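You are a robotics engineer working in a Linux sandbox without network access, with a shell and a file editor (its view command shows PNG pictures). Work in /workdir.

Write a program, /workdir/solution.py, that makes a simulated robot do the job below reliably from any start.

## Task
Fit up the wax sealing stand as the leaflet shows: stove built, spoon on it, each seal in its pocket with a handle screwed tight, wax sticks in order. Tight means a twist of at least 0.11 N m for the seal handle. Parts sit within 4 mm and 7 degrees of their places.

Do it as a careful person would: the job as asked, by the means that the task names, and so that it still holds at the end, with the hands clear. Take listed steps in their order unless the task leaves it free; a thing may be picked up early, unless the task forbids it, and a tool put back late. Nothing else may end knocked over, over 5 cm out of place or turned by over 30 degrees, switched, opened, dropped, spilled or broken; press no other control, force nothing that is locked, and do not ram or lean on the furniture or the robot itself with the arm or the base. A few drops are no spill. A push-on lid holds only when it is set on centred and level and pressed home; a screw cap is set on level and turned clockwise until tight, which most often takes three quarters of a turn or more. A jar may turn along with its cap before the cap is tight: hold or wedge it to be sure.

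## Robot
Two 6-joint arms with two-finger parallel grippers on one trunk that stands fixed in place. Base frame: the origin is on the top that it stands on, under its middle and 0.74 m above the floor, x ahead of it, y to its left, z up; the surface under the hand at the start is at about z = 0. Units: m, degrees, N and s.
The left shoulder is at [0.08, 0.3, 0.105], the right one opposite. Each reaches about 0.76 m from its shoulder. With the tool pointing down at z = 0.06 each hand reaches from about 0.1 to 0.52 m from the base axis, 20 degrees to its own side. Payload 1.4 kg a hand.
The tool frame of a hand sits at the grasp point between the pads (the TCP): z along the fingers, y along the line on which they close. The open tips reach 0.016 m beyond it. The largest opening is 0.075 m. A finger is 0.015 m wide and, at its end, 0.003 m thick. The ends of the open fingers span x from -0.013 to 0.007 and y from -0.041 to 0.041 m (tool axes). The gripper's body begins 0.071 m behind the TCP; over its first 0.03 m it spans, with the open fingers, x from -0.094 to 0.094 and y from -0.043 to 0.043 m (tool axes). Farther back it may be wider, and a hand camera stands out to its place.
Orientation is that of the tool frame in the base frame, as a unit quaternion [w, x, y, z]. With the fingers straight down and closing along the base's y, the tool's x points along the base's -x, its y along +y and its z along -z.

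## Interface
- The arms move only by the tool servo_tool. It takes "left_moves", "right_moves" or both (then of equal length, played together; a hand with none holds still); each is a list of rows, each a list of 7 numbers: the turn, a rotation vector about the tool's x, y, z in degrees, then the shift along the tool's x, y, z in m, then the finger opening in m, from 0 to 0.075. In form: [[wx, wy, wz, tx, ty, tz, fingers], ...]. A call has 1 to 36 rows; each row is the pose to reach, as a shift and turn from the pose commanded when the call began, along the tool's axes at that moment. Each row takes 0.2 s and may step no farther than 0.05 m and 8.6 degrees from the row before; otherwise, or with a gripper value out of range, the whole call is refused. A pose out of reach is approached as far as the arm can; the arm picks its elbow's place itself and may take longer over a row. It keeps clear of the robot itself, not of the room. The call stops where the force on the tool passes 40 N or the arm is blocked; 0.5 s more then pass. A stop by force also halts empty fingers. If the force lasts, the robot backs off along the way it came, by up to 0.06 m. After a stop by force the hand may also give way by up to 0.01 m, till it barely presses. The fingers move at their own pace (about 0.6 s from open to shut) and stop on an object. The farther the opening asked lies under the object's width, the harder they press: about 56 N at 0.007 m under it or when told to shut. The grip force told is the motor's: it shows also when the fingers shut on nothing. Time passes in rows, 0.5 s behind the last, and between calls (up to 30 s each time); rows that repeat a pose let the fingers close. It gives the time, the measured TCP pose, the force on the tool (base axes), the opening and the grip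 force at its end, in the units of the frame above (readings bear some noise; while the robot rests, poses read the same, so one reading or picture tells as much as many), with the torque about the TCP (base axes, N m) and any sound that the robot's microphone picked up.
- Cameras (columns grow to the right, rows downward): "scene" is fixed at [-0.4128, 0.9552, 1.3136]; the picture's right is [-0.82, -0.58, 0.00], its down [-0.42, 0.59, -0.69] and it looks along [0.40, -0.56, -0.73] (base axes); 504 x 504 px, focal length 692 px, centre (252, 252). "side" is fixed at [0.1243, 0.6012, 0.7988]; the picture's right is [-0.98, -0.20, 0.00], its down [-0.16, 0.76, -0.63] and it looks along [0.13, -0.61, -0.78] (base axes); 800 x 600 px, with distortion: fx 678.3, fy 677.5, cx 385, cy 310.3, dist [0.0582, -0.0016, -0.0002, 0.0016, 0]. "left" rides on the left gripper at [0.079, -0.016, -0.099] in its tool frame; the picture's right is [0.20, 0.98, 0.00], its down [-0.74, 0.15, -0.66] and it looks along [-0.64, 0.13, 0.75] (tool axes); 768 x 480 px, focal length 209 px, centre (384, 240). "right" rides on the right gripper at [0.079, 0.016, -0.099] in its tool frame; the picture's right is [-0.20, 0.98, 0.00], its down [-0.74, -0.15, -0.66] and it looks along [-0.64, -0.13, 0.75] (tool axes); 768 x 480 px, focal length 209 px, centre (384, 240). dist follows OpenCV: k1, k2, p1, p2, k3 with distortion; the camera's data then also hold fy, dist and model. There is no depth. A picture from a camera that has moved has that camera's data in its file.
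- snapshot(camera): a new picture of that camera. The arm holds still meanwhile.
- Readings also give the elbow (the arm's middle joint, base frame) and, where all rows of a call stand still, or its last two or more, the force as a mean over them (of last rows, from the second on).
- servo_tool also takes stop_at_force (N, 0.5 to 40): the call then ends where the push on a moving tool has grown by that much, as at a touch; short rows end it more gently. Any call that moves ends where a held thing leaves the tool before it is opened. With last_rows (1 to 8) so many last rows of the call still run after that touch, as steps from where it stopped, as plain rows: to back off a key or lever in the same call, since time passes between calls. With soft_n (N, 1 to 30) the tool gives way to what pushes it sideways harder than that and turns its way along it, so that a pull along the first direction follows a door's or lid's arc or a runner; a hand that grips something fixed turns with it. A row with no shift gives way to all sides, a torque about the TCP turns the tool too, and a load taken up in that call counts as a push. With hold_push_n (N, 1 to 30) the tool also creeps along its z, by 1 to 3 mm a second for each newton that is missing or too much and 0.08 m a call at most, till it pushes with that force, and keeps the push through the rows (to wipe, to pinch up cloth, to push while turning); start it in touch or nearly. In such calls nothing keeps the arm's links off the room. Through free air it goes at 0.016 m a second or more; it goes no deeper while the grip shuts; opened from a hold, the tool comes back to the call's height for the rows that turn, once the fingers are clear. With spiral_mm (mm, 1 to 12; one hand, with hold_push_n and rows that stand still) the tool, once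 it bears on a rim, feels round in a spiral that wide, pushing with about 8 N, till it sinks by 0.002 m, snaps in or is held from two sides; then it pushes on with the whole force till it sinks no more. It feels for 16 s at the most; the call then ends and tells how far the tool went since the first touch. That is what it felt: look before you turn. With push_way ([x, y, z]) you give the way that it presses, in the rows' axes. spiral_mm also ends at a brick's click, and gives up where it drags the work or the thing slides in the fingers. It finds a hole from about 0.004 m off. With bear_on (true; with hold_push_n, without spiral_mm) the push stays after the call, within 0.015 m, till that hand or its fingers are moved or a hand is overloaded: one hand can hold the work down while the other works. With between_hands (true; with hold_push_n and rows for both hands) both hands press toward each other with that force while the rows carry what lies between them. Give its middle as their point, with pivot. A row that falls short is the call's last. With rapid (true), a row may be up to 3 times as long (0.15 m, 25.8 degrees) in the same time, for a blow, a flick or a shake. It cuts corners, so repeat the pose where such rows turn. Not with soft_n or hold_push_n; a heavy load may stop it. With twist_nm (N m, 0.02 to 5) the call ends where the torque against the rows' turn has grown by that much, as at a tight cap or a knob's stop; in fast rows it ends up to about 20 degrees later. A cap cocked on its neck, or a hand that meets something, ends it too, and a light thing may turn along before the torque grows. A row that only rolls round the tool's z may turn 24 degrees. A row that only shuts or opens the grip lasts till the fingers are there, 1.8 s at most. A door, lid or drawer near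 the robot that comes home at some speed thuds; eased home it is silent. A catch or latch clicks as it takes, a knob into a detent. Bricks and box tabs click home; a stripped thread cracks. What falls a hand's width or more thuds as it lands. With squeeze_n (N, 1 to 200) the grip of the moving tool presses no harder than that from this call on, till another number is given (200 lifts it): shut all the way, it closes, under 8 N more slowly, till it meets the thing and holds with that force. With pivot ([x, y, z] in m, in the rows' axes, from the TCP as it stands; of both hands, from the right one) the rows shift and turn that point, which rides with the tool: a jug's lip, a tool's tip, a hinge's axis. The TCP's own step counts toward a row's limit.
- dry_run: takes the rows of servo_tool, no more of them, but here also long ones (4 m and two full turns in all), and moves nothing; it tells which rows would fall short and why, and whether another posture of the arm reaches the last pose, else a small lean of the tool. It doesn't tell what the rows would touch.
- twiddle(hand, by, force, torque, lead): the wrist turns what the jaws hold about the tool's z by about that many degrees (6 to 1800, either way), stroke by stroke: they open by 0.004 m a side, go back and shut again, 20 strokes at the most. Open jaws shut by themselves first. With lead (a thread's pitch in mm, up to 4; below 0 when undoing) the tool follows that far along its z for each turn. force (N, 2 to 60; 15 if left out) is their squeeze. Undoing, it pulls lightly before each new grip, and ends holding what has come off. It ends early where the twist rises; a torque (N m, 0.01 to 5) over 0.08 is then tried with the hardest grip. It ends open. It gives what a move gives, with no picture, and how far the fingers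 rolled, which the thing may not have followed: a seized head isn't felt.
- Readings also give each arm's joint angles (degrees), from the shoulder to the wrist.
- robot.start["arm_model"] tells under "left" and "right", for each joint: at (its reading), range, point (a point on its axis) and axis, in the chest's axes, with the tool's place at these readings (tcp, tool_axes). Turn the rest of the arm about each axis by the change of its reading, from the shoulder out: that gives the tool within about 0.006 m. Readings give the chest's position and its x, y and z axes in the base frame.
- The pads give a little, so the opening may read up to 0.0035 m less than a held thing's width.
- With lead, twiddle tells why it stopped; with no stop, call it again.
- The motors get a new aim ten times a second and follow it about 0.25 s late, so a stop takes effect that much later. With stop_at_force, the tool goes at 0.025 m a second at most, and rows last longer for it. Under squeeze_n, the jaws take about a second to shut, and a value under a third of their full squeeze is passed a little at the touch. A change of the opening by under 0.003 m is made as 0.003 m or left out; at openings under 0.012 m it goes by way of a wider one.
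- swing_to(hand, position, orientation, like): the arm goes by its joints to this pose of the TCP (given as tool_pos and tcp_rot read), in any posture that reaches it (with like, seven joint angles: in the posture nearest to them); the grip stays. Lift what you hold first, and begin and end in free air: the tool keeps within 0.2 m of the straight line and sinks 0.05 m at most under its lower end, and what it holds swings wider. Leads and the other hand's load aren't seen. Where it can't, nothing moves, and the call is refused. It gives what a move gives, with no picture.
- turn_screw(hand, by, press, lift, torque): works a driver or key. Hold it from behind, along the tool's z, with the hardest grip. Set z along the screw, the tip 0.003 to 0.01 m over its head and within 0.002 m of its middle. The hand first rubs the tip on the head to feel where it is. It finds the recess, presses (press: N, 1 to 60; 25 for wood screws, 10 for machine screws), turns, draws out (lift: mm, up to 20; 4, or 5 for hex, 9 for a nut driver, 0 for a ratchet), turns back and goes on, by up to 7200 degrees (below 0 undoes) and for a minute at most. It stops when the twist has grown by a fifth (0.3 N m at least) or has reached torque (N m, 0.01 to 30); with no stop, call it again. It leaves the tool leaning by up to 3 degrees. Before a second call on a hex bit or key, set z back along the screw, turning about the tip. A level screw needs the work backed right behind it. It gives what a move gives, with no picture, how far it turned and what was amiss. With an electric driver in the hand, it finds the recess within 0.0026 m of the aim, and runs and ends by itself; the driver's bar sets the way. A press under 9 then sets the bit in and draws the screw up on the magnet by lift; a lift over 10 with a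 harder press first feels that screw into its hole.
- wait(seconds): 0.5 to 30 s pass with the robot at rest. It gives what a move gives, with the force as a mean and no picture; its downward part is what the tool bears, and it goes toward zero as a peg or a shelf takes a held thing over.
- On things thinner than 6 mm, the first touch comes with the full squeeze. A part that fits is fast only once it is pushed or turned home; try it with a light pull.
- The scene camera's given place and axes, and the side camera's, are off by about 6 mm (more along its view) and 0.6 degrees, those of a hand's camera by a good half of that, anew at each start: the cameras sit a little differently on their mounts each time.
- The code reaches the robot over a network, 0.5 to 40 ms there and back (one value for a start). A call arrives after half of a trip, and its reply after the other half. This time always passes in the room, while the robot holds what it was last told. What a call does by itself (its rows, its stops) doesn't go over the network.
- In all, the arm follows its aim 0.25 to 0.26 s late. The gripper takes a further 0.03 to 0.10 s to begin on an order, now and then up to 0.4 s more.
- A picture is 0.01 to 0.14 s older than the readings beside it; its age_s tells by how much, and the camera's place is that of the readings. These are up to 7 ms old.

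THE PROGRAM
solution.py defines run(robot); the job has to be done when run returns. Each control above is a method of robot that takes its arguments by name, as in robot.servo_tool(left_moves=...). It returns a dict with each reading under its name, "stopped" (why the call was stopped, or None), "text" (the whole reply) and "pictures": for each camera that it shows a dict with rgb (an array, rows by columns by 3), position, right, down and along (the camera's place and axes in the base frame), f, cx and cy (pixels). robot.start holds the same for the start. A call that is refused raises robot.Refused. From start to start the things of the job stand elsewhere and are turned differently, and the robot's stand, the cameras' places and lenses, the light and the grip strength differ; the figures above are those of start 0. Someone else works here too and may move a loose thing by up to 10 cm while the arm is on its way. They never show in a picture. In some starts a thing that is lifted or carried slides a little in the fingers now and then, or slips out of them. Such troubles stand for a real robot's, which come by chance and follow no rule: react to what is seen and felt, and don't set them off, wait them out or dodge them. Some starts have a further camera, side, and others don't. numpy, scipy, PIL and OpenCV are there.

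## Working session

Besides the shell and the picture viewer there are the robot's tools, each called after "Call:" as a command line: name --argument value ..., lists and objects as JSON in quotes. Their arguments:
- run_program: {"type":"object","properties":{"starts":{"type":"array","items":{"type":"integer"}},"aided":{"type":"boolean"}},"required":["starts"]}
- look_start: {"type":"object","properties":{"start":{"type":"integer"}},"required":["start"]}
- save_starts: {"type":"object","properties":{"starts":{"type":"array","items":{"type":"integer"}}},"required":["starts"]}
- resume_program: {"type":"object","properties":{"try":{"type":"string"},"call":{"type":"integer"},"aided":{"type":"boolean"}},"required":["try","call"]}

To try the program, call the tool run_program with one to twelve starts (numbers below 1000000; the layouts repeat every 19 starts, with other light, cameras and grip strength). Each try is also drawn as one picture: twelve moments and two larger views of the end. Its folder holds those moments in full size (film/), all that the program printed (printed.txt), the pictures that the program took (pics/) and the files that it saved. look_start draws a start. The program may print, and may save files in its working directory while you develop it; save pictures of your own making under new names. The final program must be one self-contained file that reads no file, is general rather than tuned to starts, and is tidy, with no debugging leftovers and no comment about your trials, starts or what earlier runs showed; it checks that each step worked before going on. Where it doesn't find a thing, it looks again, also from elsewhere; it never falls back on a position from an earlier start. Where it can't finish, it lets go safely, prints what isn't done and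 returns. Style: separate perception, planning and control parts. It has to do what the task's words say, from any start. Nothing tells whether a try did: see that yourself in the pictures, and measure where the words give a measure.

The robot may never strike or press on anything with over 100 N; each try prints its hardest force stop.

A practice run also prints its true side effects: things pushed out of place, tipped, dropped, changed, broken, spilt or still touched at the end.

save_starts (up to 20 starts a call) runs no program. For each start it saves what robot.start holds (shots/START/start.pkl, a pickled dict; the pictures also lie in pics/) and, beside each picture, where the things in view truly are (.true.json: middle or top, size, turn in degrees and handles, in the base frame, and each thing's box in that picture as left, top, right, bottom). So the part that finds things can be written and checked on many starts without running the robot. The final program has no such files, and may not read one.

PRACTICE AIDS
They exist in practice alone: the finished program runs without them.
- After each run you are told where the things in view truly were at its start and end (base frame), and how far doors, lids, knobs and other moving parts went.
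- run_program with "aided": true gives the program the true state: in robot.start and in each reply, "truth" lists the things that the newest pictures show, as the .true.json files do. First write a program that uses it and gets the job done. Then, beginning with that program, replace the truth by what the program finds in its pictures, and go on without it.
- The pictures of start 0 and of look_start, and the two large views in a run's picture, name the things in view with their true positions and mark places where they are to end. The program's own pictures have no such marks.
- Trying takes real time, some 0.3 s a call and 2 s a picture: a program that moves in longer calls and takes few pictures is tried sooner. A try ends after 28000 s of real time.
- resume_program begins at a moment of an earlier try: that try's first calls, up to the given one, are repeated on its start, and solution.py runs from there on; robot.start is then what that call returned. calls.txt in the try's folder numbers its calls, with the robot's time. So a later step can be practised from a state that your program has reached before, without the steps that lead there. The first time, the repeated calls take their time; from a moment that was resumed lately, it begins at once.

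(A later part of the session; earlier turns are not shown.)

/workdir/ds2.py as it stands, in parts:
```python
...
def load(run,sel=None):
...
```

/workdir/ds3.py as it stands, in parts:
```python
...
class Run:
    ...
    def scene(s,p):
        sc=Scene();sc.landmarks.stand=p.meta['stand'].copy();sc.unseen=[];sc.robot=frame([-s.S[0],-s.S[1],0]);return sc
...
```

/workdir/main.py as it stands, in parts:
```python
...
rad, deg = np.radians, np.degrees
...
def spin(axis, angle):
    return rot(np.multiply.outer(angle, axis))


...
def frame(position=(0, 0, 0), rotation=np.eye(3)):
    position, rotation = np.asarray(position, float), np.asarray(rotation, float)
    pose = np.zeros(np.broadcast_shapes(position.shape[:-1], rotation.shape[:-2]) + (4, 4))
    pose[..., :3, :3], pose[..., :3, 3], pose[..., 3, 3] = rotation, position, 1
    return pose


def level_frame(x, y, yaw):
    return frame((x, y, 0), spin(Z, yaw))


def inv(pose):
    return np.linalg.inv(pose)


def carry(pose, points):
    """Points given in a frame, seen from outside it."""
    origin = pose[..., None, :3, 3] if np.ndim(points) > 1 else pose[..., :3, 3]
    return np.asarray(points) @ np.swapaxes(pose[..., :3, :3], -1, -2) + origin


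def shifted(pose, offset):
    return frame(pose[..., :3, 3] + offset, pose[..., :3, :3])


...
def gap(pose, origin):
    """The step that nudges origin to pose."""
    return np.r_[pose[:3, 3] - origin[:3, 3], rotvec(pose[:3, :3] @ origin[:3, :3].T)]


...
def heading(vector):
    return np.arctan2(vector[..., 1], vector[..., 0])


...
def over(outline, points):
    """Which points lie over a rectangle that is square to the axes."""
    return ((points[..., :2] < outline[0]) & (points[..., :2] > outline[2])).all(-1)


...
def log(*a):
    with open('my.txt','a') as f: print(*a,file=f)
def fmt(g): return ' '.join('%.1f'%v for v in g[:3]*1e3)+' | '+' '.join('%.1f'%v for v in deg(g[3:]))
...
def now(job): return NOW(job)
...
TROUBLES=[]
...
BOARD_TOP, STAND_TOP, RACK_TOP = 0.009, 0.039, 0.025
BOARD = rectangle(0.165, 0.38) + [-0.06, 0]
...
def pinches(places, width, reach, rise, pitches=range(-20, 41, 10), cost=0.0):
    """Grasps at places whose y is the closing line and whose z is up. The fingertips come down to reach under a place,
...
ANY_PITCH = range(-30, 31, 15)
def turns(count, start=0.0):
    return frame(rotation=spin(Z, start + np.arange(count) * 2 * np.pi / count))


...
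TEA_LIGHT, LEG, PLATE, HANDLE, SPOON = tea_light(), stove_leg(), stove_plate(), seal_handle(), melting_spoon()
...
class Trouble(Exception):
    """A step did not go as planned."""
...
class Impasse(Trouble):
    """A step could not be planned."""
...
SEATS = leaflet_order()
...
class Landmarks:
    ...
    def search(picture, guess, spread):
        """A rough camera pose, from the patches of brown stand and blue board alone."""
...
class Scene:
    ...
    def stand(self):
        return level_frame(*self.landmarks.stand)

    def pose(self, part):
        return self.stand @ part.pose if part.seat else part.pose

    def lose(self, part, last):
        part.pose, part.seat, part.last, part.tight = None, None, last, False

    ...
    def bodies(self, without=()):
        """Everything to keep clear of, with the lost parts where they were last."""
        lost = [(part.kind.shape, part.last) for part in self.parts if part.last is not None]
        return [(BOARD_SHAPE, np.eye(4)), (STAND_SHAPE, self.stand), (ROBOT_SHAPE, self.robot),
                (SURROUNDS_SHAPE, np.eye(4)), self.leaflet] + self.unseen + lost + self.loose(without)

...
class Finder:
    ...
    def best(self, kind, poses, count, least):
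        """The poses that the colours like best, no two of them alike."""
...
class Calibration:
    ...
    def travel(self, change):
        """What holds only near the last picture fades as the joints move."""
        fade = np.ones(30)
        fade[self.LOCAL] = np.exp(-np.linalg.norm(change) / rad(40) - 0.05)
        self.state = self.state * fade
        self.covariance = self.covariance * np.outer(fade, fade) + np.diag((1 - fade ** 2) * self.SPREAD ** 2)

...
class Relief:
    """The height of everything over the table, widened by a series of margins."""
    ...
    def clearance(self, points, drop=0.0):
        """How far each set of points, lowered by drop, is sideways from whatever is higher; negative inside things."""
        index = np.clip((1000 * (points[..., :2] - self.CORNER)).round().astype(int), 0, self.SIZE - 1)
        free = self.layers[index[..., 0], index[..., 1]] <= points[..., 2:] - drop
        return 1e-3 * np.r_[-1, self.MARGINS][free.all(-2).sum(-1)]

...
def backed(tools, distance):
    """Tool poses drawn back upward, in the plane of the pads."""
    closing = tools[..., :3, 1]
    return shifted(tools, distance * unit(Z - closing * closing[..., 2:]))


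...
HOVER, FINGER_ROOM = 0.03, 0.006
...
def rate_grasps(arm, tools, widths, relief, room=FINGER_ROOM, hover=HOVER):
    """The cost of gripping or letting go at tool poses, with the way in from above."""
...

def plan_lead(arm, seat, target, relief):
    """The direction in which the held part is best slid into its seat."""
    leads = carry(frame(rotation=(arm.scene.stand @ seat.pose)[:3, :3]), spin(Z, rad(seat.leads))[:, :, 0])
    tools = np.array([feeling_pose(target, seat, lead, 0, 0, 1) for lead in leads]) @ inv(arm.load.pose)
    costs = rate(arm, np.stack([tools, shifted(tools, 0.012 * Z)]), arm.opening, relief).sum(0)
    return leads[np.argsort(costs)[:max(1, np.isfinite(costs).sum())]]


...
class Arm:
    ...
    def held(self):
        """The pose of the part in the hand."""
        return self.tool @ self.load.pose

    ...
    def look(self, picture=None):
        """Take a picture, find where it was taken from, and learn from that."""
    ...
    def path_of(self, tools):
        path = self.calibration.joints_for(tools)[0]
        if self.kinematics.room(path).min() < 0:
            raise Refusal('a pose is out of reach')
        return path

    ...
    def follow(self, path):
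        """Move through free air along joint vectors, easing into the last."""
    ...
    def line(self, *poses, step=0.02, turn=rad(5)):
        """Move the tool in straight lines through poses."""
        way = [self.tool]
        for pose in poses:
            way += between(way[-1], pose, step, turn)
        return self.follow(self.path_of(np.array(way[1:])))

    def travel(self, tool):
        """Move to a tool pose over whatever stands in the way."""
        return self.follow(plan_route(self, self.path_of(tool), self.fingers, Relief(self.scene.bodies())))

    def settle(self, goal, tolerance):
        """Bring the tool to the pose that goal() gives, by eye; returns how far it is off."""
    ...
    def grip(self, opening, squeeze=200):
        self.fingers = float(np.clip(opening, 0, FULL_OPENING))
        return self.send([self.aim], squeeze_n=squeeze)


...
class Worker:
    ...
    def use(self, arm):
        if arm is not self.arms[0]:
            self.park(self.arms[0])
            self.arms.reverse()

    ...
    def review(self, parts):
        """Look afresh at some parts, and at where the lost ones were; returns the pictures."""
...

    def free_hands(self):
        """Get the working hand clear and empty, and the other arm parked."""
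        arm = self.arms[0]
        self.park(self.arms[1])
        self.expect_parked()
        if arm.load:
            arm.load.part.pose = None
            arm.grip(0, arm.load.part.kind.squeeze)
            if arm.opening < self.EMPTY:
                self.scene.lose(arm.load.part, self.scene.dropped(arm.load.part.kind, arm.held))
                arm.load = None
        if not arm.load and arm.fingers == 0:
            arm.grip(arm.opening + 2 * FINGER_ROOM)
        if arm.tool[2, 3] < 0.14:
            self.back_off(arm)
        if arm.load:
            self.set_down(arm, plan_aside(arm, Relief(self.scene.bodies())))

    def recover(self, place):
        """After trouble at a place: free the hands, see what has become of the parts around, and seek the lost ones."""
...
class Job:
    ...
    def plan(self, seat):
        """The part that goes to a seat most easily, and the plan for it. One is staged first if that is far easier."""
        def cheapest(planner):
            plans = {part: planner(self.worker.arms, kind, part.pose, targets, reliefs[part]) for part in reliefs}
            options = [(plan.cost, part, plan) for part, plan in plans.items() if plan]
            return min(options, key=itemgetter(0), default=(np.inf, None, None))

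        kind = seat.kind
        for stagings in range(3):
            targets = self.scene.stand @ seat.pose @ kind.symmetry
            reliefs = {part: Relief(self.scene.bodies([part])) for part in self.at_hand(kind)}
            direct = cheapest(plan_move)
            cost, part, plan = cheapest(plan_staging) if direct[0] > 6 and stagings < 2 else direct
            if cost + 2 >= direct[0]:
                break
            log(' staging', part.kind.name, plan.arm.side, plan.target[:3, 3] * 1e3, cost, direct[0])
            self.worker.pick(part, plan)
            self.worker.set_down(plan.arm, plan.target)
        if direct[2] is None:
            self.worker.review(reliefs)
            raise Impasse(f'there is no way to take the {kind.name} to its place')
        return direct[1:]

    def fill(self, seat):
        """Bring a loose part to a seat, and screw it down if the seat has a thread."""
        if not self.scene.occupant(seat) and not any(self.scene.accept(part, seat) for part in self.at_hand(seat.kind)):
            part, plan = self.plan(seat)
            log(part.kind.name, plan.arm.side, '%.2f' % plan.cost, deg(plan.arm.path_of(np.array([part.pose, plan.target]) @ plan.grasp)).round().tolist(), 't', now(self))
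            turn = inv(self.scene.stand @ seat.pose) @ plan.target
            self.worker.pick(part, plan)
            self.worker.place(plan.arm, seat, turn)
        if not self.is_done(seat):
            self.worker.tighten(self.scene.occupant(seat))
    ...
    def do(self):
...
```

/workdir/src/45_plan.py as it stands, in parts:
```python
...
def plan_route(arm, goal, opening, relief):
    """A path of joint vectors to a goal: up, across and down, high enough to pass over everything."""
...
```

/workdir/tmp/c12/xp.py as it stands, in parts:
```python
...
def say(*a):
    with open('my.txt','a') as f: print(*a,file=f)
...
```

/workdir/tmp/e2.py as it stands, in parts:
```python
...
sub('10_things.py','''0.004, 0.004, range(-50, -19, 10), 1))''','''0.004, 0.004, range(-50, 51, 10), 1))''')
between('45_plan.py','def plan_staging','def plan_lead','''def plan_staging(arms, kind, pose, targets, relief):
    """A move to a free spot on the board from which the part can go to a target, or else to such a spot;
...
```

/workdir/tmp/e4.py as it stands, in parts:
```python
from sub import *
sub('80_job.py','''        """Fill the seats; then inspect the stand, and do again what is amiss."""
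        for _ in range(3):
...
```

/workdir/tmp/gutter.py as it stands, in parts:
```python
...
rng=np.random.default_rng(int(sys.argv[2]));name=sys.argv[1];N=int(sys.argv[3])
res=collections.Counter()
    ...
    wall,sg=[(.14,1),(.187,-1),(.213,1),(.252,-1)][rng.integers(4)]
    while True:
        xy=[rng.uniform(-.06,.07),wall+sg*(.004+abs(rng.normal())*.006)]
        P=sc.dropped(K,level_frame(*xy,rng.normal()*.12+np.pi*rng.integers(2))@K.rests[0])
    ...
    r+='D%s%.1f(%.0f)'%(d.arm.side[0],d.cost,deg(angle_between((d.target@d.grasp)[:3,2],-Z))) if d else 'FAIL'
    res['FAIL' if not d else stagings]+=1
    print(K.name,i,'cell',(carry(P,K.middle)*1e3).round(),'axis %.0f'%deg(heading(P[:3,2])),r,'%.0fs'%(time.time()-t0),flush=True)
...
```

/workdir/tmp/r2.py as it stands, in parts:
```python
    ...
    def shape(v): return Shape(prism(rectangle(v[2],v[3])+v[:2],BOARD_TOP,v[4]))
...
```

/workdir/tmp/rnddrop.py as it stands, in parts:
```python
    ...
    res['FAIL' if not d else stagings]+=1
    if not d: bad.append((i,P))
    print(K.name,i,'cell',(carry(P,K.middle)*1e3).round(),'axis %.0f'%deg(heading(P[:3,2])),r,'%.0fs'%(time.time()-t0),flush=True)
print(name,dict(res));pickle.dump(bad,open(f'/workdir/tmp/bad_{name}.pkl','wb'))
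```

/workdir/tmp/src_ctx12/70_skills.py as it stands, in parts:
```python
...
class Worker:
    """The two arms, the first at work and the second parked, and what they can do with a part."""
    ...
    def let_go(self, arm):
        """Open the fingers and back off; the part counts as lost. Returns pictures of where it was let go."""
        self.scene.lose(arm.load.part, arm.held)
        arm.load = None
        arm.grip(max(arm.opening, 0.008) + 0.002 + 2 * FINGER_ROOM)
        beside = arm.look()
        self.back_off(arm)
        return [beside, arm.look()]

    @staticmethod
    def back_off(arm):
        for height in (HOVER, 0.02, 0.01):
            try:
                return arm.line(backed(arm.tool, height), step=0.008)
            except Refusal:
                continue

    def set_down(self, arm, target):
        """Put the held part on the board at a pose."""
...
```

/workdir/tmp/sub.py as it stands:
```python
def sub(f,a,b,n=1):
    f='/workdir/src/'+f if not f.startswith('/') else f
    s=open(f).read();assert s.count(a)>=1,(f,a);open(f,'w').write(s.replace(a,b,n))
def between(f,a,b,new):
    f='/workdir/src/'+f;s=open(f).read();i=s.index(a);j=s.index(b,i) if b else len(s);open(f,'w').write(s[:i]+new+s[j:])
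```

```bash
cd /workdir && cat > tmp/e.py <<'EOF'
from sub import *
sub('45_plan.py','''def plan_lead(''','''def plan_shove(arms, kind, pose, relief):
    """The arm and the tool poses with which the shut fingers push a hemmed-in part to where it can be gripped;
    None if there are none."""
    points, plans = carry(pose, kind.shape.points), []
    core = points + 0.25 * (points.mean(0) - points) + 0.002 * Z
    for turn, length in itertools.product(turns(24), (0.04, 0.08, 0.13)):
        way = turn[:3, 0]
        shifts, end = np.outer(np.linspace(0, length + 0.025, 10), way), shifted(pose, length * way)
        if relief.clearance(core + shifts[:, None]).min() < 0 or not over(BOARD, carry(end, kind.middle)):
            continue
        rear = points[points @ way < (points @ way).min() + 0.004].mean(0)
        places = frame(np.r_[rear[:2], points[:, 2].min()]) @ turn @ frame([(-0.012, y, 0) for y in (-0.004, 0, 0.004)])
        starts = pinches(places[:, None] @ turns(2, rad(90)), 0, -0.0025, 0.004, ANY_PITCH).tools
        strokes = shifted(starts[:, None], shifts)
        pushing = np.array([rate_grasps(arm, strokes, 0, relief, 0).max(1) for arm in arms])
        if np.isfinite(pushing).any():
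            gripping = min(rate_grasps(arm, end @ kind.grasps.tools, kind.grasps.widths, relief).min() for arm in arms)
            side, k = np.unravel_index(pushing.argmin(), pushing.shape)
            plans += [(pushing.min() + gripping + 10 * length, arms[side], strokes[k])] * bool(np.isfinite(gripping))
    return min(plans, key=itemgetter(0))[1:] if plans else None


def plan_lead(''')
sub('70_skills.py','''    def free_hands(self):''','''    def shove(self, part, arm, stroke):
        """Push a part along with the shut fingers, as far as it goes easily; then look for it."""
        self.use(arm)
        arm.grip(0, 15)
        arm.travel(backed(stroke[0], HOVER))
        arm.look()
        if arm.settle(lambda: stroke[0], 0.0016) > 0.004:
            raise Trouble(f'the hand does not get behind the {part.kind.name}')
        self.scene.lose(part, shifted(part.pose, (stroke[-1] - stroke[1])[:3, 3]))
        for tool in stroke[1:]:
            arm.line(tool, step=0.008)
            log('  shove', fmt(gap(arm.tool, tool)), arm.force)
            if np.linalg.norm(gap(arm.tool, tool)[:3]) > 0.005:
                break
        self.recover(arm.tool[:3, 3])

    def free_hands(self):''')
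sub('80_job.py','''        if direct[2] is None:
            self.worker.review(reliefs)
            raise Impasse(f'there is no way to take the {kind.name} to its place')
        return direct[1:]
''','''        if direct[2] is None:
            self.dislodge(list(reliefs))
            raise Impasse(f'there is no way to take the {kind.name} to its place')
        return direct[1:]

    def dislodge(self, parts):
        """Look again at some parts that cannot be taken, and push one that is hemmed in out into the open."""
        self.worker.review(parts)
        for part in parts:
            relief = Relief(self.scene.bodies([part]))
            if part.pose is not None and (plan := plan_shove(self.worker.arms, part.kind, part.pose, relief)):
                log(' shoving', part.kind.name, plan[0].side, plan[1][[0, -1], :3, 3] * 1e3)
                return self.worker.shove(part, *plan)
''')
sub('/workdir/tmp/gutter.py',"""    res['FAIL' if not d else stagings]+=1""","""    if not d:
        t1=time.time();sh=plan_shove(job.worker.arms,K,part.pose,rl);stagings='shove' if sh else 'FAIL'
        r+=' SHOVE %s %s %.0fs'%(sh[0].side,(sh[1][[0,-1],:3,3]*1e3).round().tolist(),time.time()-t1) if sh else ' no shove'
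    res[stagings]+=1""")
sub('/workdir/tmp/gutter.py',"""    while True:
        xy=[rng""","""    while name=='handle':
        side=rng.integers(3);g=.0131+abs(rng.normal())*.003
        xy,a=[([-.068-g,rng.uniform(-.14,.1)],np.pi/2),([rng.uniform(-.06,.06),-.14-g],0),([.068+g,rng.uniform(-.14,0)],np.pi/2)][side]
        P=shifted(level_frame(*xy,a+rng.normal()*.1+np.pi*rng.integers(2))@K.rests[0],BOARD_TOP*Z);C=carry(P,K.shape.points)
        if rl.clearance(C*[1,1,0]+.001*Z)>=0: break
    while name!='handle':
        xy=[rng""")
EOF
cd tmp && ../py e.py; cd ..; ./build.sh; grep -n "^def shifted" -A5 main.py; (timeout 550 ./py tmp/gutter.py handle 1 24 > tmp/g1.txt &  timeout 550 ./py tmp/gutter.py stick 1 24 > tmp/g2.txt; wait); cat tmp/g1.txt; grep -E "FAIL|{" tmp/g2.txt
```

```text
73:def shifted(pose, offset):
74-    return frame(pose[..., :3, 3] + offset, pose[..., :3, :3])
75-
76-
77-def turned(pose, vector, about):
78-    return frame(about, rot(vector)) @ frame(-np.asarray(about)) @ pose
seal handle 3 cell [ 82. -81.  20.] axis 87 FAIL no shove 13s
seal handle 3 cell [-85.  95.  20.] axis 89 Sr5.8(w16 t84) Dr1.4(60) 2s
seal handle 12 cell [  83. -131.   20.] axis -89 Sr4.9(w26 t84) Dr1.4(60) 3s
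seal handle 12 cell [ 84. -35.  20.] axis 87 FAIL SHOVE right [[91.0, 11.0, 28.0], [91.0, -144.0, 28.0]] 0s 13s
seal handle 6 cell [  84. -102.   20.] axis -90 FAIL no shove 15s
seal handle 6 cell [ 85. -57.  20.] axis 91 FAIL SHOVE right [[90.0, -12.0, 28.0], [90.0, -117.0, 28.0]] 0s 13s
seal handle 3 cell [  86. -106.   20.] axis -89 FAIL no shove 13s
seal handle 1 cell [ -83. -101.   20.] axis 93 FAIL SHOVE right [[-89.0, -55.0, 28.0], [-89.0, -120.0, 28.0]] 1s 17s
seal handle 10 cell [  -8. -157.   20.] axis -1 Sr6.5(w16 t84) Dr1.5(60) 3s
seal handle 10 cell [  84. -104.   20.] axis -94 FAIL SHOVE right [[88.0, -57.0, 28.0], [88.0, -122.0, 28.0]] 0s 14s
seal handle 12 cell [ 84. -81.  20.] axis -87 FAIL SHOVE right [[88.0, -34.0, 28.0], [88.0, -139.0, 28.0]] 0s 13s
seal handle 3 cell [  -6. -158.   20.] axis 174 Dr5.1(50) 0s
seal handle 0 cell [-84. -65.  20.] axis 88 Sr6.3(w16 t84) Dr1.4(60) 3s
seal handle 10 cell [  82. -129.   20.] axis -96 FAIL SHOVE right [[92.0, -83.0, 28.0], [92.0, -148.0, 28.0]] 0s 16s
seal handle 6 cell [-85. -44.  20.] axis -95 FAIL SHOVE right [[-86.0, -90.0, 28.0], [-103.0, -27.0, 28.0]] 2s 15s
seal handle 3 cell [-82.  94.  20.] axis -91 FAIL SHOVE left [[-87.0, 48.0, 28.0], [-87.0, 113.0, 28.0]] 1s 15s
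seal handle 6 cell [  59. -155.   20.] axis 177 Sr2.8(w16 t84) Dr1.4(50) 3s
seal handle 6 cell [  -1. -153.   20.] axis -3 FAIL SHOVE right [[45.0, -159.0, 27.0], [-60.0, -159.0, 27.0]] 1s 15s
seal handle 6 cell [ 85. -89.  20.] axis 91 FAIL no shove 15s
seal handle 0 cell [ -33. -161.   20.] axis 1 Sr3.7(w16 t84) Dr1.4(60) 3s
seal handle 10 cell [  12. -159.   20.] axis 176 Dr5.6(60) 0s
seal handle 1 cell [ 84. -54.  20.] axis -91 FAIL no shove 12s
seal handle 12 cell [  85. -118.   20.] axis -90 FAIL SHOVE right [[86.0, -72.0, 28.0], [86.0, -137.0, 28.0]] 0s 13s
seal handle 0 cell [-83. -37.  20.] axis -90 FAIL SHOVE right [[-83.0, 11.0, 27.0], [-110.0, -91.0, 27.0]] 1s 18s
handle {'FAIL': 5, 1: 6, 'shove': 11, 0: 2}
red wax stick 3 cell [ 51. 221.  14.] axis -0 FAIL no shove 2s
red wax stick 3 cell [ 45. 224.  14.] axis -177 FAIL no shove 2s
blue wax stick 1 cell [ 39. 178.  14.] axis 178 FAIL SHOVE left [[95.0, 173.0, 28.0], [-10.0, 173.0, 28.0]] 0s 2s
blue wax stick 12 cell [ 35. 149.  14.] axis 177 FAIL no shove 2s
red wax stick 1 cell [ -9. 235.  14.] axis 180 FAIL no shove 2s
red wax stick 10 cell [ -2. 225.  14.] axis -177 FAIL no shove 2s
red wax stick 3 cell [ 19. 243.  14.] axis 1 FAIL no shove 2s
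blue wax stick 3 cell [-31. 151.  14.] axis -179 FAIL SHOVE left [[-89.0, 151.0, 28.0], [13.0, 178.0, 28.0]] 0s 2s
green wax stick 6 cell [ -1. 148.  14.] axis -178 FAIL no shove 2s
green wax stick 0 cell [ -6. 178.  14.] axis 1 FAIL SHOVE left [[51.0, 179.0, 28.0], [-14.0, 179.0, 28.0]] 0s 2s
stick {1: 11, 0: 3, 'FAIL': 7, 'shove': 3}
```

```bash
cd /workdir && sed -i 's/places\[:, None\] @ turns(2, rad(90)), 0, -0.0025/places[:, None] @ turns(4)[1:], 0, -0.0025/' src/45_plan.py && ./build.sh; (timeout 550 ./py tmp/gutter.py stick 1 24 x > tmp/g1.txt; timeout 550 ./py tmp/gutter.py leg 1 24 x >> tmp/g1.txt) &  timeout 550 ./py tmp/gutter.py stick 1 24 > tmp/g2.txt; wait; grep -E "FAIL|{" tmp/g1.txt tmp/g2.txt
```

```text
tmp/g1.txt:blue wax stick 1 cell [ 39. 178.  14.] axis 178 FAIL SHOVE left [[95.0, 173.0, 28.0], [-10.0, 173.0, 28.0]] 0s 2s
tmp/g1.txt:blue wax stick 12 cell [ 35. 149.  14.] axis 177 FAIL no shove 2s
tmp/g1.txt:red wax stick 10 cell [ -2. 225.  14.] axis -177 FAIL SHOVE left [[53.0, 224.0, 28.0], [-9.0, 241.0, 28.0]] 0s 2s
tmp/g1.txt:red wax stick 3 cell [ 19. 243.  14.] axis 1 FAIL SHOVE left [[75.0, 240.0, 28.0], [10.0, 240.0, 28.0]] 0s 2s
tmp/g1.txt:blue wax stick 3 cell [-31. 151.  14.] axis -179 FAIL SHOVE left [[-89.0, 151.0, 28.0], [13.0, 178.0, 28.0]] 0s 2s
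tmp/g1.txt:green wax stick 6 cell [ -1. 148.  14.] axis -178 FAIL no shove 2s
tmp/g1.txt:green wax stick 0 cell [ -6. 178.  14.] axis 1 FAIL SHOVE left [[51.0, 175.0, 28.0], [-14.0, 175.0, 28.0]] 0s 2s
tmp/g1.txt:stick {1: 13, 0: 4, 'shove': 5, 'FAIL': 2}
tmp/g1.txt:stove leg 12 cell [ -7. 181.  13.] axis -178 FAIL SHOVE left [[-52.0, 180.0, 28.0], [11.0, 163.0, 28.0]] 1s 8s
tmp/g1.txt:stove leg 0 cell [ -5. 178.  13.] axis -178 FAIL SHOVE left [[41.0, 176.0, 28.0], [-64.0, 176.0, 28.0]] 1s 10s
tmp/g1.txt:stove leg 10 cell [ 25. 148.  13.] axis -174 FAIL SHOVE left [[71.0, 156.0, 27.0], [-84.0, 156.0, 27.0]] 0s 5s
tmp/g1.txt:stove leg 1 cell [ 69. 155.  13.] axis -1 FAIL no shove 6s
tmp/g1.txt:leg {1: 20, 'shove': 3, 'FAIL': 1}
tmp/g2.txt:red wax stick 3 cell [ 51. 221.  14.] axis -0 FAIL no shove 2s
tmp/g2.txt:red wax stick 3 cell [ 45. 224.  14.] axis -177 FAIL no shove 2s
tmp/g2.txt:blue wax stick 1 cell [ 39. 178.  14.] axis 178 FAIL SHOVE left [[95.0, 173.0, 28.0], [-10.0, 173.0, 28.0]] 0s 2s
tmp/g2.txt:blue wax stick 12 cell [ 35. 149.  14.] axis 177 FAIL no shove 2s
tmp/g2.txt:red wax stick 1 cell [ -9. 235.  14.] axis 180 FAIL no shove 2s
tmp/g2.txt:red wax stick 10 cell [ -2. 225.  14.] axis -177 FAIL no shove 2s
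tmp/g2.txt:red wax stick 3 cell [ 19. 243.  14.] axis 1 FAIL no shove 2s
tmp/g2.txt:blue wax stick 3 cell [-31. 151.  14.] axis -179 FAIL SHOVE left [[-89.0, 151.0, 28.0], [13.0, 178.0, 28.0]] 1s 2s
tmp/g2.txt:green wax stick 6 cell [ -1. 148.  14.] axis -178 FAIL no shove 2s
tmp/g2.txt:green wax stick 0 cell [ -6. 178.  14.] axis 1 FAIL SHOVE left [[51.0, 179.0, 28.0], [-14.0, 179.0, 28.0]] 0s 2s
tmp/g2.txt:stick {1: 11, 0: 3, 'FAIL': 7, 'shove': 3}
```

```bash
cd /workdir && cat > tmp/e.py <<'EOF'
from sub import *
between('45_plan.py','def plan_shove','def plan_lead','''def plan_shove(arms, kind, pose, relief):
    """The arm and the tool poses with which the shut fingers push a hemmed-in part to where it can be gripped;
    None if there are none, or if it is not hemmed in."""
    def gripping(place):
        return min(rate_grasps(arm, place @ kind.grasps.tools, kind.grasps.widths, relief).min() for arm in arms)

    if np.isfinite(gripping(pose)):
        return None
    points, plans = carry(pose, kind.shape.points), [(np.inf, None)]
    core = points + 0.25 * (points.mean(0) - points) + 0.002 * Z
    for turn, length in itertools.product(turns(24), (0.04, 0.08, 0.13)):
        way = turn[:3, 0]
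        shifts, end = np.outer(np.linspace(0, length + 0.025, 10), way), shifted(pose, length * way)
        if relief.clearance(core + shifts[:, None]).min() < 0 or not over(BOARD, carry(end, kind.middle)):
            continue
        rear = points[points @ way < (points @ way).min() + 0.004].mean(0)
        places = frame(np.r_[rear[:2], points[:, 2].min()]) @ turn @ frame([(-0.012, y, 0) for y in (0, -0.004, 0.004)])
        strokes = shifted(pinches(places[:, None] @ turns(4)[1:], 0, -0.0025, 0.004, ANY_PITCH).tools[:, None], shifts)
        for arm in arms:
            costs = rate_grasps(arm, strokes, 0, relief, 0).max(1)
            if np.isfinite(costs).any():
                plans.append((costs.min() + gripping(end) + 10 * length, (arm, strokes[costs.argmin()])))
    return min(plans, key=itemgetter(0))[1]


''')
sub('70_skills.py','''as far as it goes easily; then look for it."""''','''as far as it goes easily; it then counts as lost."""''')
sub('70_skills.py','''        self.recover(arm.tool[:3, 3])

    def free_hands''','''        self.back_off(arm)

    def free_hands''')
EOF
cd tmp && ../py e.py; cd ..; ./build.sh; cat > tmp/stress2.py <<'EOF'
import sys,os,re; sys.path.insert(0,'/workdir')
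from xp import *
m=re.search(r'start(\d+)',os.getcwd());N=int(m[1]) if m else 0
rng=np.random.default_rng(N)
RODS=N%2==0
main.SEATS[:]=[s for s in SEATS if (s.kind.rack if RODS else 'seal' in s.kind.name)]
DONE=set()
class Opener:
    def __init__(s,robot,w): s.r=robot;s.w=w;s.Refused=robot.Refused
    def __getattr__(s,n): return getattr(s.r,n)
    def servo_tool(s,**k):
        for key in k:
            if key.endswith('_moves'):
                for row in k[key][-6:]: row[6]=s.w
        return s.r.servo_tool(**k)
_ins=main.Worker.insert
def insert(s,arm,seat,turn):
    part=arm.load.part;n=seat.kind.name
    if part not in DONE and (RODS or seat.kind is HANDLE):
        DONE.add(part)
        T=shifted(s.scene.stand@seat.pose@turn,(seat.depth+.012)*Z)@inv(arm.load.pose)
        if RODS:
            path=plan_route(arm,arm.path_of(T),arm.fingers,Relief(s.scene.bodies()))
            k=int(rng.integers(3,6));r=arm.robot;arm.robot=Opener(r,min(.075,arm.opening+.014))
            try: arm.follow(path[:k])
            finally: arm.robot=r
        else:
            rl=Relief(s.scene.bodies());best=[]
            for _ in range(300):
                side=rng.integers(2);g=.031
                xy,a,way=[([-.068-g,rng.uniform(-.12,.1)],np.pi/2,X),([rng.uniform(-.05,.05),-.14-g],0,Y)][side]
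                P=shifted(level_frame(*xy,a+np.pi*rng.integers(2))@HANDLE.rests[0],BOARD_TOP*Z)@HANDLE.symmetry
                if rl.clearance(carry(P[0],HANDLE.shape.points))<.002: continue
                c=rate_grasps(arm,P@inv(arm.load.pose),arm.opening,rl,.003)
                if np.isfinite(c).any(): best.append((c.min()+rng.uniform(0,1),P[c.argmin()],way))
            if not best: say('no jam place');return _ins(s,arm,seat,turn)
            _,P,way=min(best,key=lambda b:b[0]);s.set_down(arm,P)
            if part.pose is not None:
                c=carry(part.pose,.04*Z);rl=Relief(s.scene.bodies([part]));wall=-.068 if way[0] else -.14
                d=wall-.0245-(c@way-.025)
                places=frame(np.r_[c[:2],BOARD_TOP]-.025*way,spin(Z,heading(way)))@turns(2,rad(90))
                st=shifted(pinches(places,0,-.006,.004,ANY_PITCH).tools[:,None],np.outer(np.linspace(0,max(d+.008,.004),3),way))
                cs=np.array([rate_grasps(a,st,0,rl,0).max(1) for a in s.arms])
                if np.isfinite(cs).any():
                    i,k=np.unravel_index(cs.argmin(),cs.shape);s.shove(part,s.arms[i],st[k])
            say('INJECT jam');raise Trouble('injected jam')
        say('INJECT drop',n,arm.held[:3,3]*1e3)
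        arm.grip(0,seat.kind.squeeze)
        raise Trouble('injected drop')
    return _ins(s,arm,seat,turn)
main.Worker.insert=insert
def tighten(s,handle): handle.tight=True
main.Worker.tighten=tighten
def cap(job):
    TROUBLES.append(1)
    if float(main.now(job).split('/')[0])>1900: raise RuntimeError('dev cap')
main.dev_cap=cap
main.print=lambda *a,**k: None if not k and 'Trouble' in str(a[0]) else print(*a,**k)
@wrapped
def run(robot):
    Job(robot).do()
EOF
cp tmp/stress2.py solution.py; ./py -c "import solution; print(len(solution.main.SEATS))"; timeout 300 ./py tmp/gutter.py handle 1 4; time (./py tmp/rp.py 024_start2001 & ./py tmp/rp.py 024_start2007; wait)
```

```text
6
seal handle 3 cell [ 82. -81.  20.] axis 87 FAIL no shove 12s
seal handle 3 cell [-85.  95.  20.] axis 89 Sr5.8(w16 t84) Dr1.4(60) 2s
seal handle 12 cell [  83. -131.   20.] axis -89 Sr4.9(w26 t84) Dr1.4(60) 2s
seal handle 12 cell [ 84. -35.  20.] axis 87 FAIL SHOVE right [[85.0, 13.0, 28.0], [85.0, -142.0, 28.0]] 0s 13s
handle {'FAIL': 1, 1: 2, 'shove': 1}
Trouble: the tea light is not where it was.
deviates at 60
deviates at 124

real	0m34.295s
user	0m56.255s
sys	0m0.949s
```

Call:
run_program --starts '[3012,3013,3014,3015,3016,3017,3018,3020]' --aided true

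```text
start 3012: the program ran to its end; ended at 916 s after 581 calls; force stops 0; side effects: none; picture: runs/027_start3012/film.png
truly, at the start (base frame, m): tea light middle [0.3, 0.31, 0.016], turned 28.0 degrees; stove leg middle [0.377, 0.19, 0.044], turned -90.0 degrees; stove leg middle [0.422, 0.19, 0.044], turned -90.0 degrees; stove leg middle [0.467, 0.19, 0.044], turned -90.0 degrees; stove plate middle [0.169, -0.06, 0.01], turned 143.0 degrees; melting spoon middle [0.186, 0.163, 0.013], turned 42.0 degrees; square seal middle [0.325, -0.227, 0.023], turned -40.0 degrees; hexagon seal middle [0.463, -0.18, 0.023], turned -165.0 degrees; oval seal middle [0.303, -0.151, 0.023], turned 73.0 degrees; sealing wax stick middle [0.418, 0.255, 0.054], turned -90.0 degrees; sealing wax stick middle [0.467, 0.255, 0.054], turned -90.0 degrees; sealing wax stick middle [0.377, 0.255, 0.054], turned -90.0 degrees; seal handle middle [0.354, -0.336, 0.02], turned -57.0 degrees; seal handle middle [0.461, -0.31, 0.02], turned 28.0 degrees; seal handle middle [0.515, -0.334, 0.018], turned -40.0 degrees; sealing stand middle [0.407, -0.01, 0.051], turned -90.0 degrees
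truly, at the end (base frame, m): tea light middle [0.3, 0.31, 0.016], turned 28.0 degrees; stove leg middle [0.454, 0.043, 0.054], turned 76.0 degrees; stove leg middle [0.431, 0.003, 0.054], turned 32.0 degrees; stove leg middle [0.408, 0.043, 0.054], turned -167.0 degrees; stove plate middle [0.169, -0.06, 0.01], turned 142.0 degrees; melting spoon middle [0.187, 0.163, 0.013], turned 41.0 degrees; square seal middle [0.325, -0.227, 0.023], turned -40.0 degrees; hexagon seal middle [0.463, -0.18, 0.023], turned -165.0 degrees; sealing wax stick middle [0.363, 0.101, 0.064], turned 90.0 degrees; sealing wax stick middle [0.363, 0.062, 0.064], turned -90.0 degrees; sealing wax stick middle [0.362, 0.022, 0.064], turned -91.0 degrees; seal handle middle [0.354, -0.335, 0.02], turned -57.0 degrees; seal handle middle [0.462, -0.31, 0.02], turned 23.0 degrees; seal handle middle [0.516, -0.334, 0.017], turned -43.0 degrees; sealing stand middle [0.407, -0.01, 0.051], turned -90.0 degrees; blue work board middle [0.347, -0.01, 0.013], turned -90.0 degrees
The stand is fitted up.

start 3013: the program ran to its end; ended at 557 s after 300 calls; force stops 0; side effects: none; picture: runs/027_start3013/film.png
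truly, at the start (base frame, m): tea light middle [0.289, 0.201, 0.016], turned -69.0 degrees; stove leg middle [0.377, 0.19, 0.044], turned -90.0 degrees; stove leg middle [0.422, 0.19, 0.044], turned -90.0 degrees; stove leg middle [0.467, 0.19, 0.044], turned -90.0 degrees; stove plate middle [0.257, -0.31, 0.013], turned 133.0 degrees; melting spoon middle [0.17, 0.091, 0.011], turned 135.0 degrees; square seal middle [0.407, -0.21, 0.023], turned -90.0 degrees; hexagon seal middle [0.455, -0.199, 0.023], turned 61.0 degrees; oval seal middle [0.315, -0.221, 0.023], turned 165.0 degrees; sealing wax stick middle [0.422, 0.255, 0.054], turned -90.0 degrees; sealing wax stick middle [0.467, 0.255, 0.054], turned -90.0 degrees; sealing wax stick middle [0.377, 0.255, 0.054], turned -90.0 degrees; seal handle middle [0.37, -0.363, 0.02], turned 10.0 degrees; seal handle middle [0.466, -0.373, 0.02], turned 34.0 degrees; seal handle middle [0.509, -0.325, 0.018], turned -74.0 degrees; sealing stand middle [0.407, -0.01, 0.051], turned -90.0 degrees
truly, at the end (base frame, m): tea light middle [0.289, 0.201, 0.016], turned -69.0 degrees; stove leg middle [0.377, 0.19, 0.044], turned -90.0 degrees; stove leg middle [0.422, 0.19, 0.044], turned -90.0 degrees; stove leg middle [0.467, 0.19, 0.044], turned -90.0 degrees; stove plate middle [0.257, -0.31, 0.013], turned 132.0 degrees; melting spoon middle [0.17, 0.091, 0.011], turned 134.0 degrees; square seal middle [0.443, -0.05, 0.045], turned -90.0 degrees; hexagon seal middle [0.443, -0.116, 0.045], turned 90.0 degrees; oval seal middle [0.375, -0.083, 0.045], turned -89.0 degrees; sealing wax stick middle [0.422, 0.255, 0.054], turned -90.0 degrees; sealing wax stick middle [0.467, 0.255, 0.054], turned -90.0 degrees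; sealing wax stick middle [0.377, 0.255, 0.054], turned -90.0 degrees; seal handle middle [0.443, -0.116, 0.09], turned -118.0 degrees; seal handle middle [0.375, -0.083, 0.09], turned -177.0 degrees; seal handle middle [0.443, -0.05, 0.09], turned 141.0 degrees; sealing stand middle [0.407, -0.01, 0.051], turned -90.0 degrees
/workdir/main.py:364: RuntimeWarning: Mean of empty slice.
  tools.append(tool_pose((-bearing[:, 0].mean(), 0, -reach - points[:, 2].min()), 0, pitch))
  ret = ret.dtype.type(ret / rcount)
The stand is fitted up.

start 3014: the program ran to its end; ended at 957 s after 522 calls; force stops 0; side effects: none; picture: runs/027_start3014/film.png
truly, at the start (base frame, m): tea light middle [0.23, 0.063, 0.016], turned 25.0 degrees; stove leg middle [0.327, 0.09, 0.044], turned -90.0 degrees; stove leg middle [0.372, 0.09, 0.044], turned -90.0 degrees; stove leg middle [0.417, 0.09, 0.044], turned -90.0 degrees; stove plate middle [0.123, 0.011, 0.011], turned -161.0 degrees; melting spoon middle [0.17, 0.17, 0.016], turned 65.0 degrees; square seal middle [0.325, -0.277, 0.023], turned -177.0 degrees; hexagon seal middle [0.417, -0.31, 0.023], turned -90.0 degrees; oval seal middle [0.274, -0.298, 0.023], turned -155.0 degrees; sealing wax stick middle [0.372, 0.155, 0.054], turned -90.0 degrees; sealing wax stick middle [0.417, 0.155, 0.054], turned -90.0 degrees; sealing wax stick middle [0.327, 0.155, 0.054], turned -90.0 degrees; seal handle middle [0.344, -0.37, 0.021], turned -152.0 degrees; seal handle middle [0.346, -0.451, 0.021], turned 7.0 degrees; seal handle middle [0.47, -0.359, 0.015], turned -136.0 degrees; sealing stand middle [0.357, -0.11, 0.051], turned -90.0 degrees
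truly, at the end (base frame, m): tea light middle [0.23, 0.063, 0.016], turned 25.0 degrees; stove leg middle [0.405, -0.057, 0.054], turned -133.0 degrees; stove leg middle [0.382, -0.096, 0.054], turned -155.0 degrees; stove leg middle [0.359, -0.057, 0.054], turned -50.0 degrees; stove plate middle [0.122, 0.011, 0.011], turned -161.0 degrees; melting spoon middle [0.169, 0.17, 0.016], turned 65.0 degrees; square seal middle [0.325, -0.277, 0.023], turned -177.0 degrees; hexagon seal middle [0.417, -0.31, 0.023], turned -90.0 degrees; oval seal middle [0.27, -0.3, 0.023], turned -156.0 degrees; sealing wax stick middle [0.313, 0.002, 0.064], turned 90.0 degrees; sealing wax stick middle [0.313, -0.038, 0.064], turned 91.0 degrees; sealing wax stick middle [0.313, -0.078, 0.064], turned -90.0 degrees; seal handle middle [0.344, -0.372, 0.02], turned -91.0 degrees; seal handle middle [0.347, -0.456, 0.02], turned -67.0 degrees; seal handle middle [0.47, -0.359, 0.015], turned -137.0 degrees; sealing stand middle [0.357, -0.11, 0.051], turned -90.0 degrees
The stand is fitted up.

start 3015: the program ran to its end; ended at 500 s after 290 calls; force stops 0; side effects: none; picture: runs/027_start3015/film.png
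truly, at the start (base frame, m): tea light middle [0.161, 0.051, 0.016], turned 42.0 degrees; stove leg middle [0.327, 0.14, 0.044], turned -90.0 degrees; stove leg middle [0.372, 0.14, 0.044], turned -90.0 degrees; stove leg middle [0.417, 0.14, 0.044], turned -90.0 degrees; stove plate middle [0.235, -0.193, 0.013], turned -126.0 degrees; melting spoon middle [0.209, -0.028, 0.016], turned 167.0 degrees; square seal middle [0.453, -0.151, 0.023], turned -14.0 degrees; hexagon seal middle [0.453, -0.215, 0.023], turned -77.0 degrees; oval seal middle [0.297, -0.26, 0.023], turned 0.0 degrees; sealing wax stick middle [0.372, 0.205, 0.054], turned -90.0 degrees; sealing wax stick middle [0.417, 0.205, 0.054], turned -90.0 degrees; sealing wax stick middle [0.327, 0.205, 0.054], turned -90.0 degrees; seal handle middle [0.463, -0.418, 0.018], turned -1.0 degrees; seal handle middle [0.344, -0.379, 0.02], turned 10.0 degrees; seal handle middle [0.391, -0.367, 0.02], turned -37.0 degrees; wax sealing stand leaflet middle [0.578, -0.111, 0.133], turned -90.0 degrees
truly, at the end (base frame, m): tea light middle [0.161, 0.051, 0.016], turned 42.0 degrees; stove leg middle [0.327, 0.14, 0.044], turned -90.0 degrees; stove leg middle [0.372, 0.14, 0.044], turned -90.0 degrees; stove leg middle [0.417, 0.14, 0.044], turned -90.0 degrees; stove plate middle [0.235, -0.193, 0.013], turned -126.0 degrees; melting spoon middle [0.209, -0.028, 0.016], turned 167.0 degrees; square seal middle [0.393, -0.1, 0.045], turned 0.0 degrees; hexagon seal middle [0.394, -0.166, 0.045], turned -90.0 degrees; oval seal middle [0.326, -0.133, 0.045], turned 90.0 degrees; sealing wax stick middle [0.327, 0.205, 0.054], turned -90.0 degrees; seal handle middle [0.326, -0.133, 0.09], turned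 -127.0 degrees; seal handle middle [0.394, -0.166, 0.09], turned 173.0 degrees; seal handle middle [0.393, -0.1, 0.09], turned -117.0 degrees; sealing stand middle [0.357, -0.06, 0.051], turned -90.0 degrees; blue work board middle [0.297, -0.06, 0.013], turned -90.0 degrees; wax sealing stand leaflet middle [0.578, -0.111, 0.133], turned -90.0 degrees
/workdir/main.py:364: RuntimeWarning: Mean of empty slice.
  tools.append(tool_pose((-bearing[:, 0].mean(), 0, -reach - points[:, 2].min()), 0, pitch))
  ret = ret.dtype.type(ret / rcount)
The stand is fitted up.

start 3016: the program ran to its end; ended at 2017 s after 1219 calls; force stops 0; side effects: none; picture: runs/027_start3016/film.png
truly, at the start (base frame, m): tea light middle [0.176, 0.056, 0.014], turned 31.0 degrees; stove leg middle [0.377, 0.14, 0.044], turned -90.0 degrees; stove leg middle [0.422, 0.14, 0.044], turned -90.0 degrees; stove leg middle [0.467, 0.14, 0.044], turned -90.0 degrees; stove plate middle [0.245, -0.291, 0.013], turned -123.0 degrees; melting spoon middle [0.173, -0.123, 0.007], turned -94.0 degrees; square seal middle [0.325, -0.267, 0.023], turned -104.0 degrees; hexagon seal middle [0.298, -0.219, 0.023], turned -88.0 degrees; oval seal middle [0.481, -0.283, 0.023], turned 63.0 degrees; sealing wax stick middle [0.422, 0.205, 0.054], turned -90.0 degrees; sealing wax stick middle [0.467, 0.205, 0.054], turned -90.0 degrees; sealing wax stick middle [0.377, 0.205, 0.054], turned -90.0 degrees; seal handle middle [0.315, -0.363, 0.02], turned -158.0 degrees; seal handle middle [0.312, -0.421, 0.02], turned -79.0 degrees; seal handle middle [0.467, -0.391, 0.02], turned -63.0 degrees; sealing stand middle [0.407, -0.06, 0.051], turned -90.0 degrees
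truly, at the end (base frame, m): tea light middle [0.173, 0.056, 0.013], turned 31.0 degrees; stove leg middle [0.409, -0.006, 0.054], turned 31.0 degrees; stove leg middle [0.455, -0.007, 0.054], turned -99.0 degrees; stove leg middle [0.433, -0.046, 0.054], turned -109.0 degrees; stove plate middle [0.246, -0.291, 0.013], turned -123.0 degrees; melting spoon middle [0.173, -0.123, 0.007], turned -94.0 degrees; square seal middle [0.325, -0.267, 0.023], turned -104.0 degrees; hexagon seal middle [0.298, -0.219, 0.023], turned -88.0 degrees; oval seal middle [0.481, -0.283, 0.023], turned 64.0 degrees; sealing wax stick middle [0.364, 0.052, 0.064], turned -1.0 degrees; sealing wax stick middle [0.364, 0.012, 0.064], turned -1.0 degrees; sealing wax stick middle [0.364, -0.028, 0.064], turned -180.0 degrees; seal handle middle [0.315, -0.364, 0.02], turned -158.0 degrees; seal handle middle [0.312, -0.42, 0.02], turned -82.0 degrees; seal handle middle [0.468, -0.391, 0.02], turned -63.0 degrees; sealing stand middle [0.408, -0.06, 0.051], turned -90.0 degrees
The stand is fitted up.

start 3017: the program ran to its end; ended at 548 s after 323 calls; force stops 0; side effects: none; picture: runs/027_start3017/film.png
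truly, at the start (base frame, m): tea light middle [0.207, 0.138, 0.016], turned -79.0 degrees; stove leg middle [0.377, 0.14, 0.044], turned -90.0 degrees; stove leg middle [0.422, 0.14, 0.044], turned -90.0 degrees; stove leg middle [0.467, 0.14, 0.044], turned -90.0 degrees; stove plate middle [0.261, -0.386, 0.013], turned -177.0 degrees; melting spoon middle [0.24, 0.002, 0.016], turned 161.0 degrees; square seal middle [0.312, -0.141, 0.023], turned -101.0 degrees; hexagon seal middle [0.467, -0.26, 0.023], turned -90.0 degrees; oval seal middle [0.294, -0.259, 0.023], turned -22.0 degrees; sealing wax stick middle [0.422, 0.205, 0.054], turned -90.0 degrees; sealing wax stick middle [0.467, 0.205, 0.054], turned -90.0 degrees; sealing wax stick middle [0.377, 0.205, 0.054], turned -90.0 degrees; seal handle middle [0.394, -0.31, 0.02], turned -113.0 degrees; seal handle middle [0.483, -0.397, 0.02], turned -43.0 degrees; seal handle middle [0.502, -0.325, 0.018], turned 15.0 degrees; sealing stand middle [0.407, -0.06, 0.051], turned -90.0 degrees
truly, at the end (base frame, m): tea light middle [0.207, 0.138, 0.016], turned -79.0 degrees; stove leg middle [0.377, 0.14, 0.044], turned -90.0 degrees; stove leg middle [0.422, 0.14, 0.044], turned -90.0 degrees; stove leg middle [0.467, 0.14, 0.044], turned -90.0 degrees; stove plate middle [0.261, -0.386, 0.013], turned -177.0 degrees; melting spoon middle [0.24, 0.002, 0.016], turned 161.0 degrees; square seal middle [0.443, -0.1, 0.045], turned -89.0 degrees; hexagon seal middle [0.443, -0.166, 0.045], turned -90.0 degrees; oval seal middle [0.375, -0.133, 0.045], turned 90.0 degrees; sealing wax stick middle [0.422, 0.205, 0.054], turned -90.0 degrees; sealing wax stick middle [0.467, 0.205, 0.054], turned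 -90.0 degrees; sealing wax stick middle [0.377, 0.205, 0.054], turned -90.0 degrees; seal handle middle [0.375, -0.133, 0.09], turned -128.0 degrees; seal handle middle [0.443, -0.166, 0.09], turned -102.0 degrees; seal handle middle [0.443, -0.1, 0.09], turned 159.0 degrees; sealing stand middle [0.407, -0.06, 0.051], turned -90.0 degrees
/workdir/main.py:364: RuntimeWarning: Mean of empty slice.
  tools.append(tool_pose((-bearing[:, 0].mean(), 0, -reach - points[:, 2].min()), 0, pitch))
  ret = ret.dtype.type(ret / rcount)
The stand is fitted up.

start 3018: the program ran to its end; ended at 775 s after 483 calls; force stops 0; side effects: none; picture: runs/027_start3018/film.png
truly, at the start (base frame, m): tea light middle [0.246, 0.29, 0.016], turned -81.0 degrees; stove leg middle [0.327, 0.19, 0.044], turned -90.0 degrees; stove leg middle [0.372, 0.19, 0.044], turned -90.0 degrees; stove leg middle [0.417, 0.19, 0.044], turned -90.0 degrees; stove plate middle [0.247, -0.251, 0.013], turned -41.0 degrees; melting spoon middle [0.213, 0.028, 0.016], turned 44.0 degrees; square seal middle [0.353, -0.192, 0.023], turned 14.0 degrees; hexagon seal middle [0.441, -0.231, 0.023], turned 70.0 degrees; oval seal middle [0.249, -0.138, 0.023], turned 46.0 degrees; sealing wax stick middle [0.372, 0.255, 0.054], turned -90.0 degrees; sealing wax stick middle [0.417, 0.255, 0.054], turned -90.0 degrees; sealing wax stick middle [0.327, 0.255, 0.054], turned -90.0 degrees; seal handle middle [0.385, -0.328, 0.02], turned -156.0 degrees; seal handle middle [0.342, -0.242, 0.02], turned -73.0 degrees; seal handle middle [0.31, -0.364, 0.02], turned -99.0 degrees; sealing stand middle [0.357, -0.01, 0.051], turned -90.0 degrees
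truly, at the end (base frame, m): tea light middle [0.246, 0.29, 0.016], turned -81.0 degrees; stove leg middle [0.404, 0.044, 0.054], turned -97.0 degrees; stove leg middle [0.358, 0.044, 0.054], turned 55.0 degrees; stove leg middle [0.381, 0.005, 0.054], turned -63.0 degrees; stove plate middle [0.247, -0.251, 0.013], turned -41.0 degrees; melting spoon middle [0.213, 0.028, 0.016], turned 44.0 degrees; square seal middle [0.353, -0.192, 0.023], turned 14.0 degrees; hexagon seal middle [0.441, -0.231, 0.023], turned 70.0 degrees; oval seal middle [0.249, -0.138, 0.023], turned 46.0 degrees; sealing wax stick middle [0.311, 0.103, 0.064], turned -90.0 degrees; sealing wax stick middle [0.312, 0.062, 0.064], turned -90.0 degrees; sealing wax stick middle [0.312, 0.023, 0.064], turned 90.0 degrees; seal handle middle [0.385, -0.328, 0.02], turned -156.0 degrees; seal handle middle [0.342, -0.242, 0.02], turned -73.0 degrees; seal handle middle [0.31, -0.364, 0.02], turned -99.0 degrees; sealing stand middle [0.356, -0.009, 0.051], turned -90.0 degrees
The stand is fitted up.

start 3020: the program ran to its end; ended at 768 s after 467 calls; force stops 0; side effects: none; picture: runs/027_start3020/film.png
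truly, at the start (base frame, m): tea light middle [0.184, 0.077, 0.016], turned 176.0 degrees; stove leg middle [0.377, 0.24, 0.044], turned -90.0 degrees; stove leg middle [0.422, 0.24, 0.044], turned -90.0 degrees; stove leg middle [0.467, 0.24, 0.044], turned -90.0 degrees; stove plate middle [0.282, 0.004, 0.013], turned -77.0 degrees; melting spoon middle [0.191, 0.244, 0.012], turned -167.0 degrees; square seal middle [0.308, -0.094, 0.023], turned 3.0 degrees; hexagon seal middle [0.448, -0.163, 0.023], turned -76.0 degrees; oval seal middle [0.322, -0.139, 0.023], turned -81.0 degrees; sealing wax stick middle [0.422, 0.305, 0.054], turned -90.0 degrees; sealing wax stick middle [0.467, 0.305, 0.054], turned -90.0 degrees; sealing wax stick middle [0.377, 0.305, 0.054], turned -90.0 degrees; seal handle middle [0.405, -0.332, 0.018], turned -92.0 degrees; seal handle middle [0.402, -0.265, 0.02], turned -6.0 degrees; seal handle middle [0.333, -0.291, 0.02], turned 29.0 degrees; sealing stand middle [0.407, 0.04, 0.051], turned -90.0 degrees
truly, at the end (base frame, m): tea light middle [0.184, 0.077, 0.016], turned 176.0 degrees; stove leg middle [0.408, 0.094, 0.054], turned -19.0 degrees; stove leg middle [0.454, 0.094, 0.054], turned -105.0 degrees; stove leg middle [0.432, 0.054, 0.054], turned 121.0 degrees; stove plate middle [0.282, 0.004, 0.013], turned -77.0 degrees; melting spoon middle [0.191, 0.244, 0.012], turned -167.0 degrees; square seal middle [0.308, -0.094, 0.023], turned 3.0 degrees; hexagon seal middle [0.448, -0.163, 0.023], turned -76.0 degrees; oval seal middle [0.322, -0.139, 0.023], turned -82.0 degrees; sealing wax stick middle [0.362, 0.152, 0.064], turned -90.0 degrees; sealing wax stick middle [0.362, 0.112, 0.064], turned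 92.0 degrees; sealing wax stick middle [0.362, 0.072, 0.064], turned -90.0 degrees; seal handle middle [0.405, -0.332, 0.018], turned -92.0 degrees; seal handle middle [0.402, -0.265, 0.02], turned -4.0 degrees; seal handle middle [0.333, -0.291, 0.02], turned 29.0 degrees; blue work board middle [0.347, 0.04, 0.013], turned -90.0 degrees
The stand is fitted up.
```

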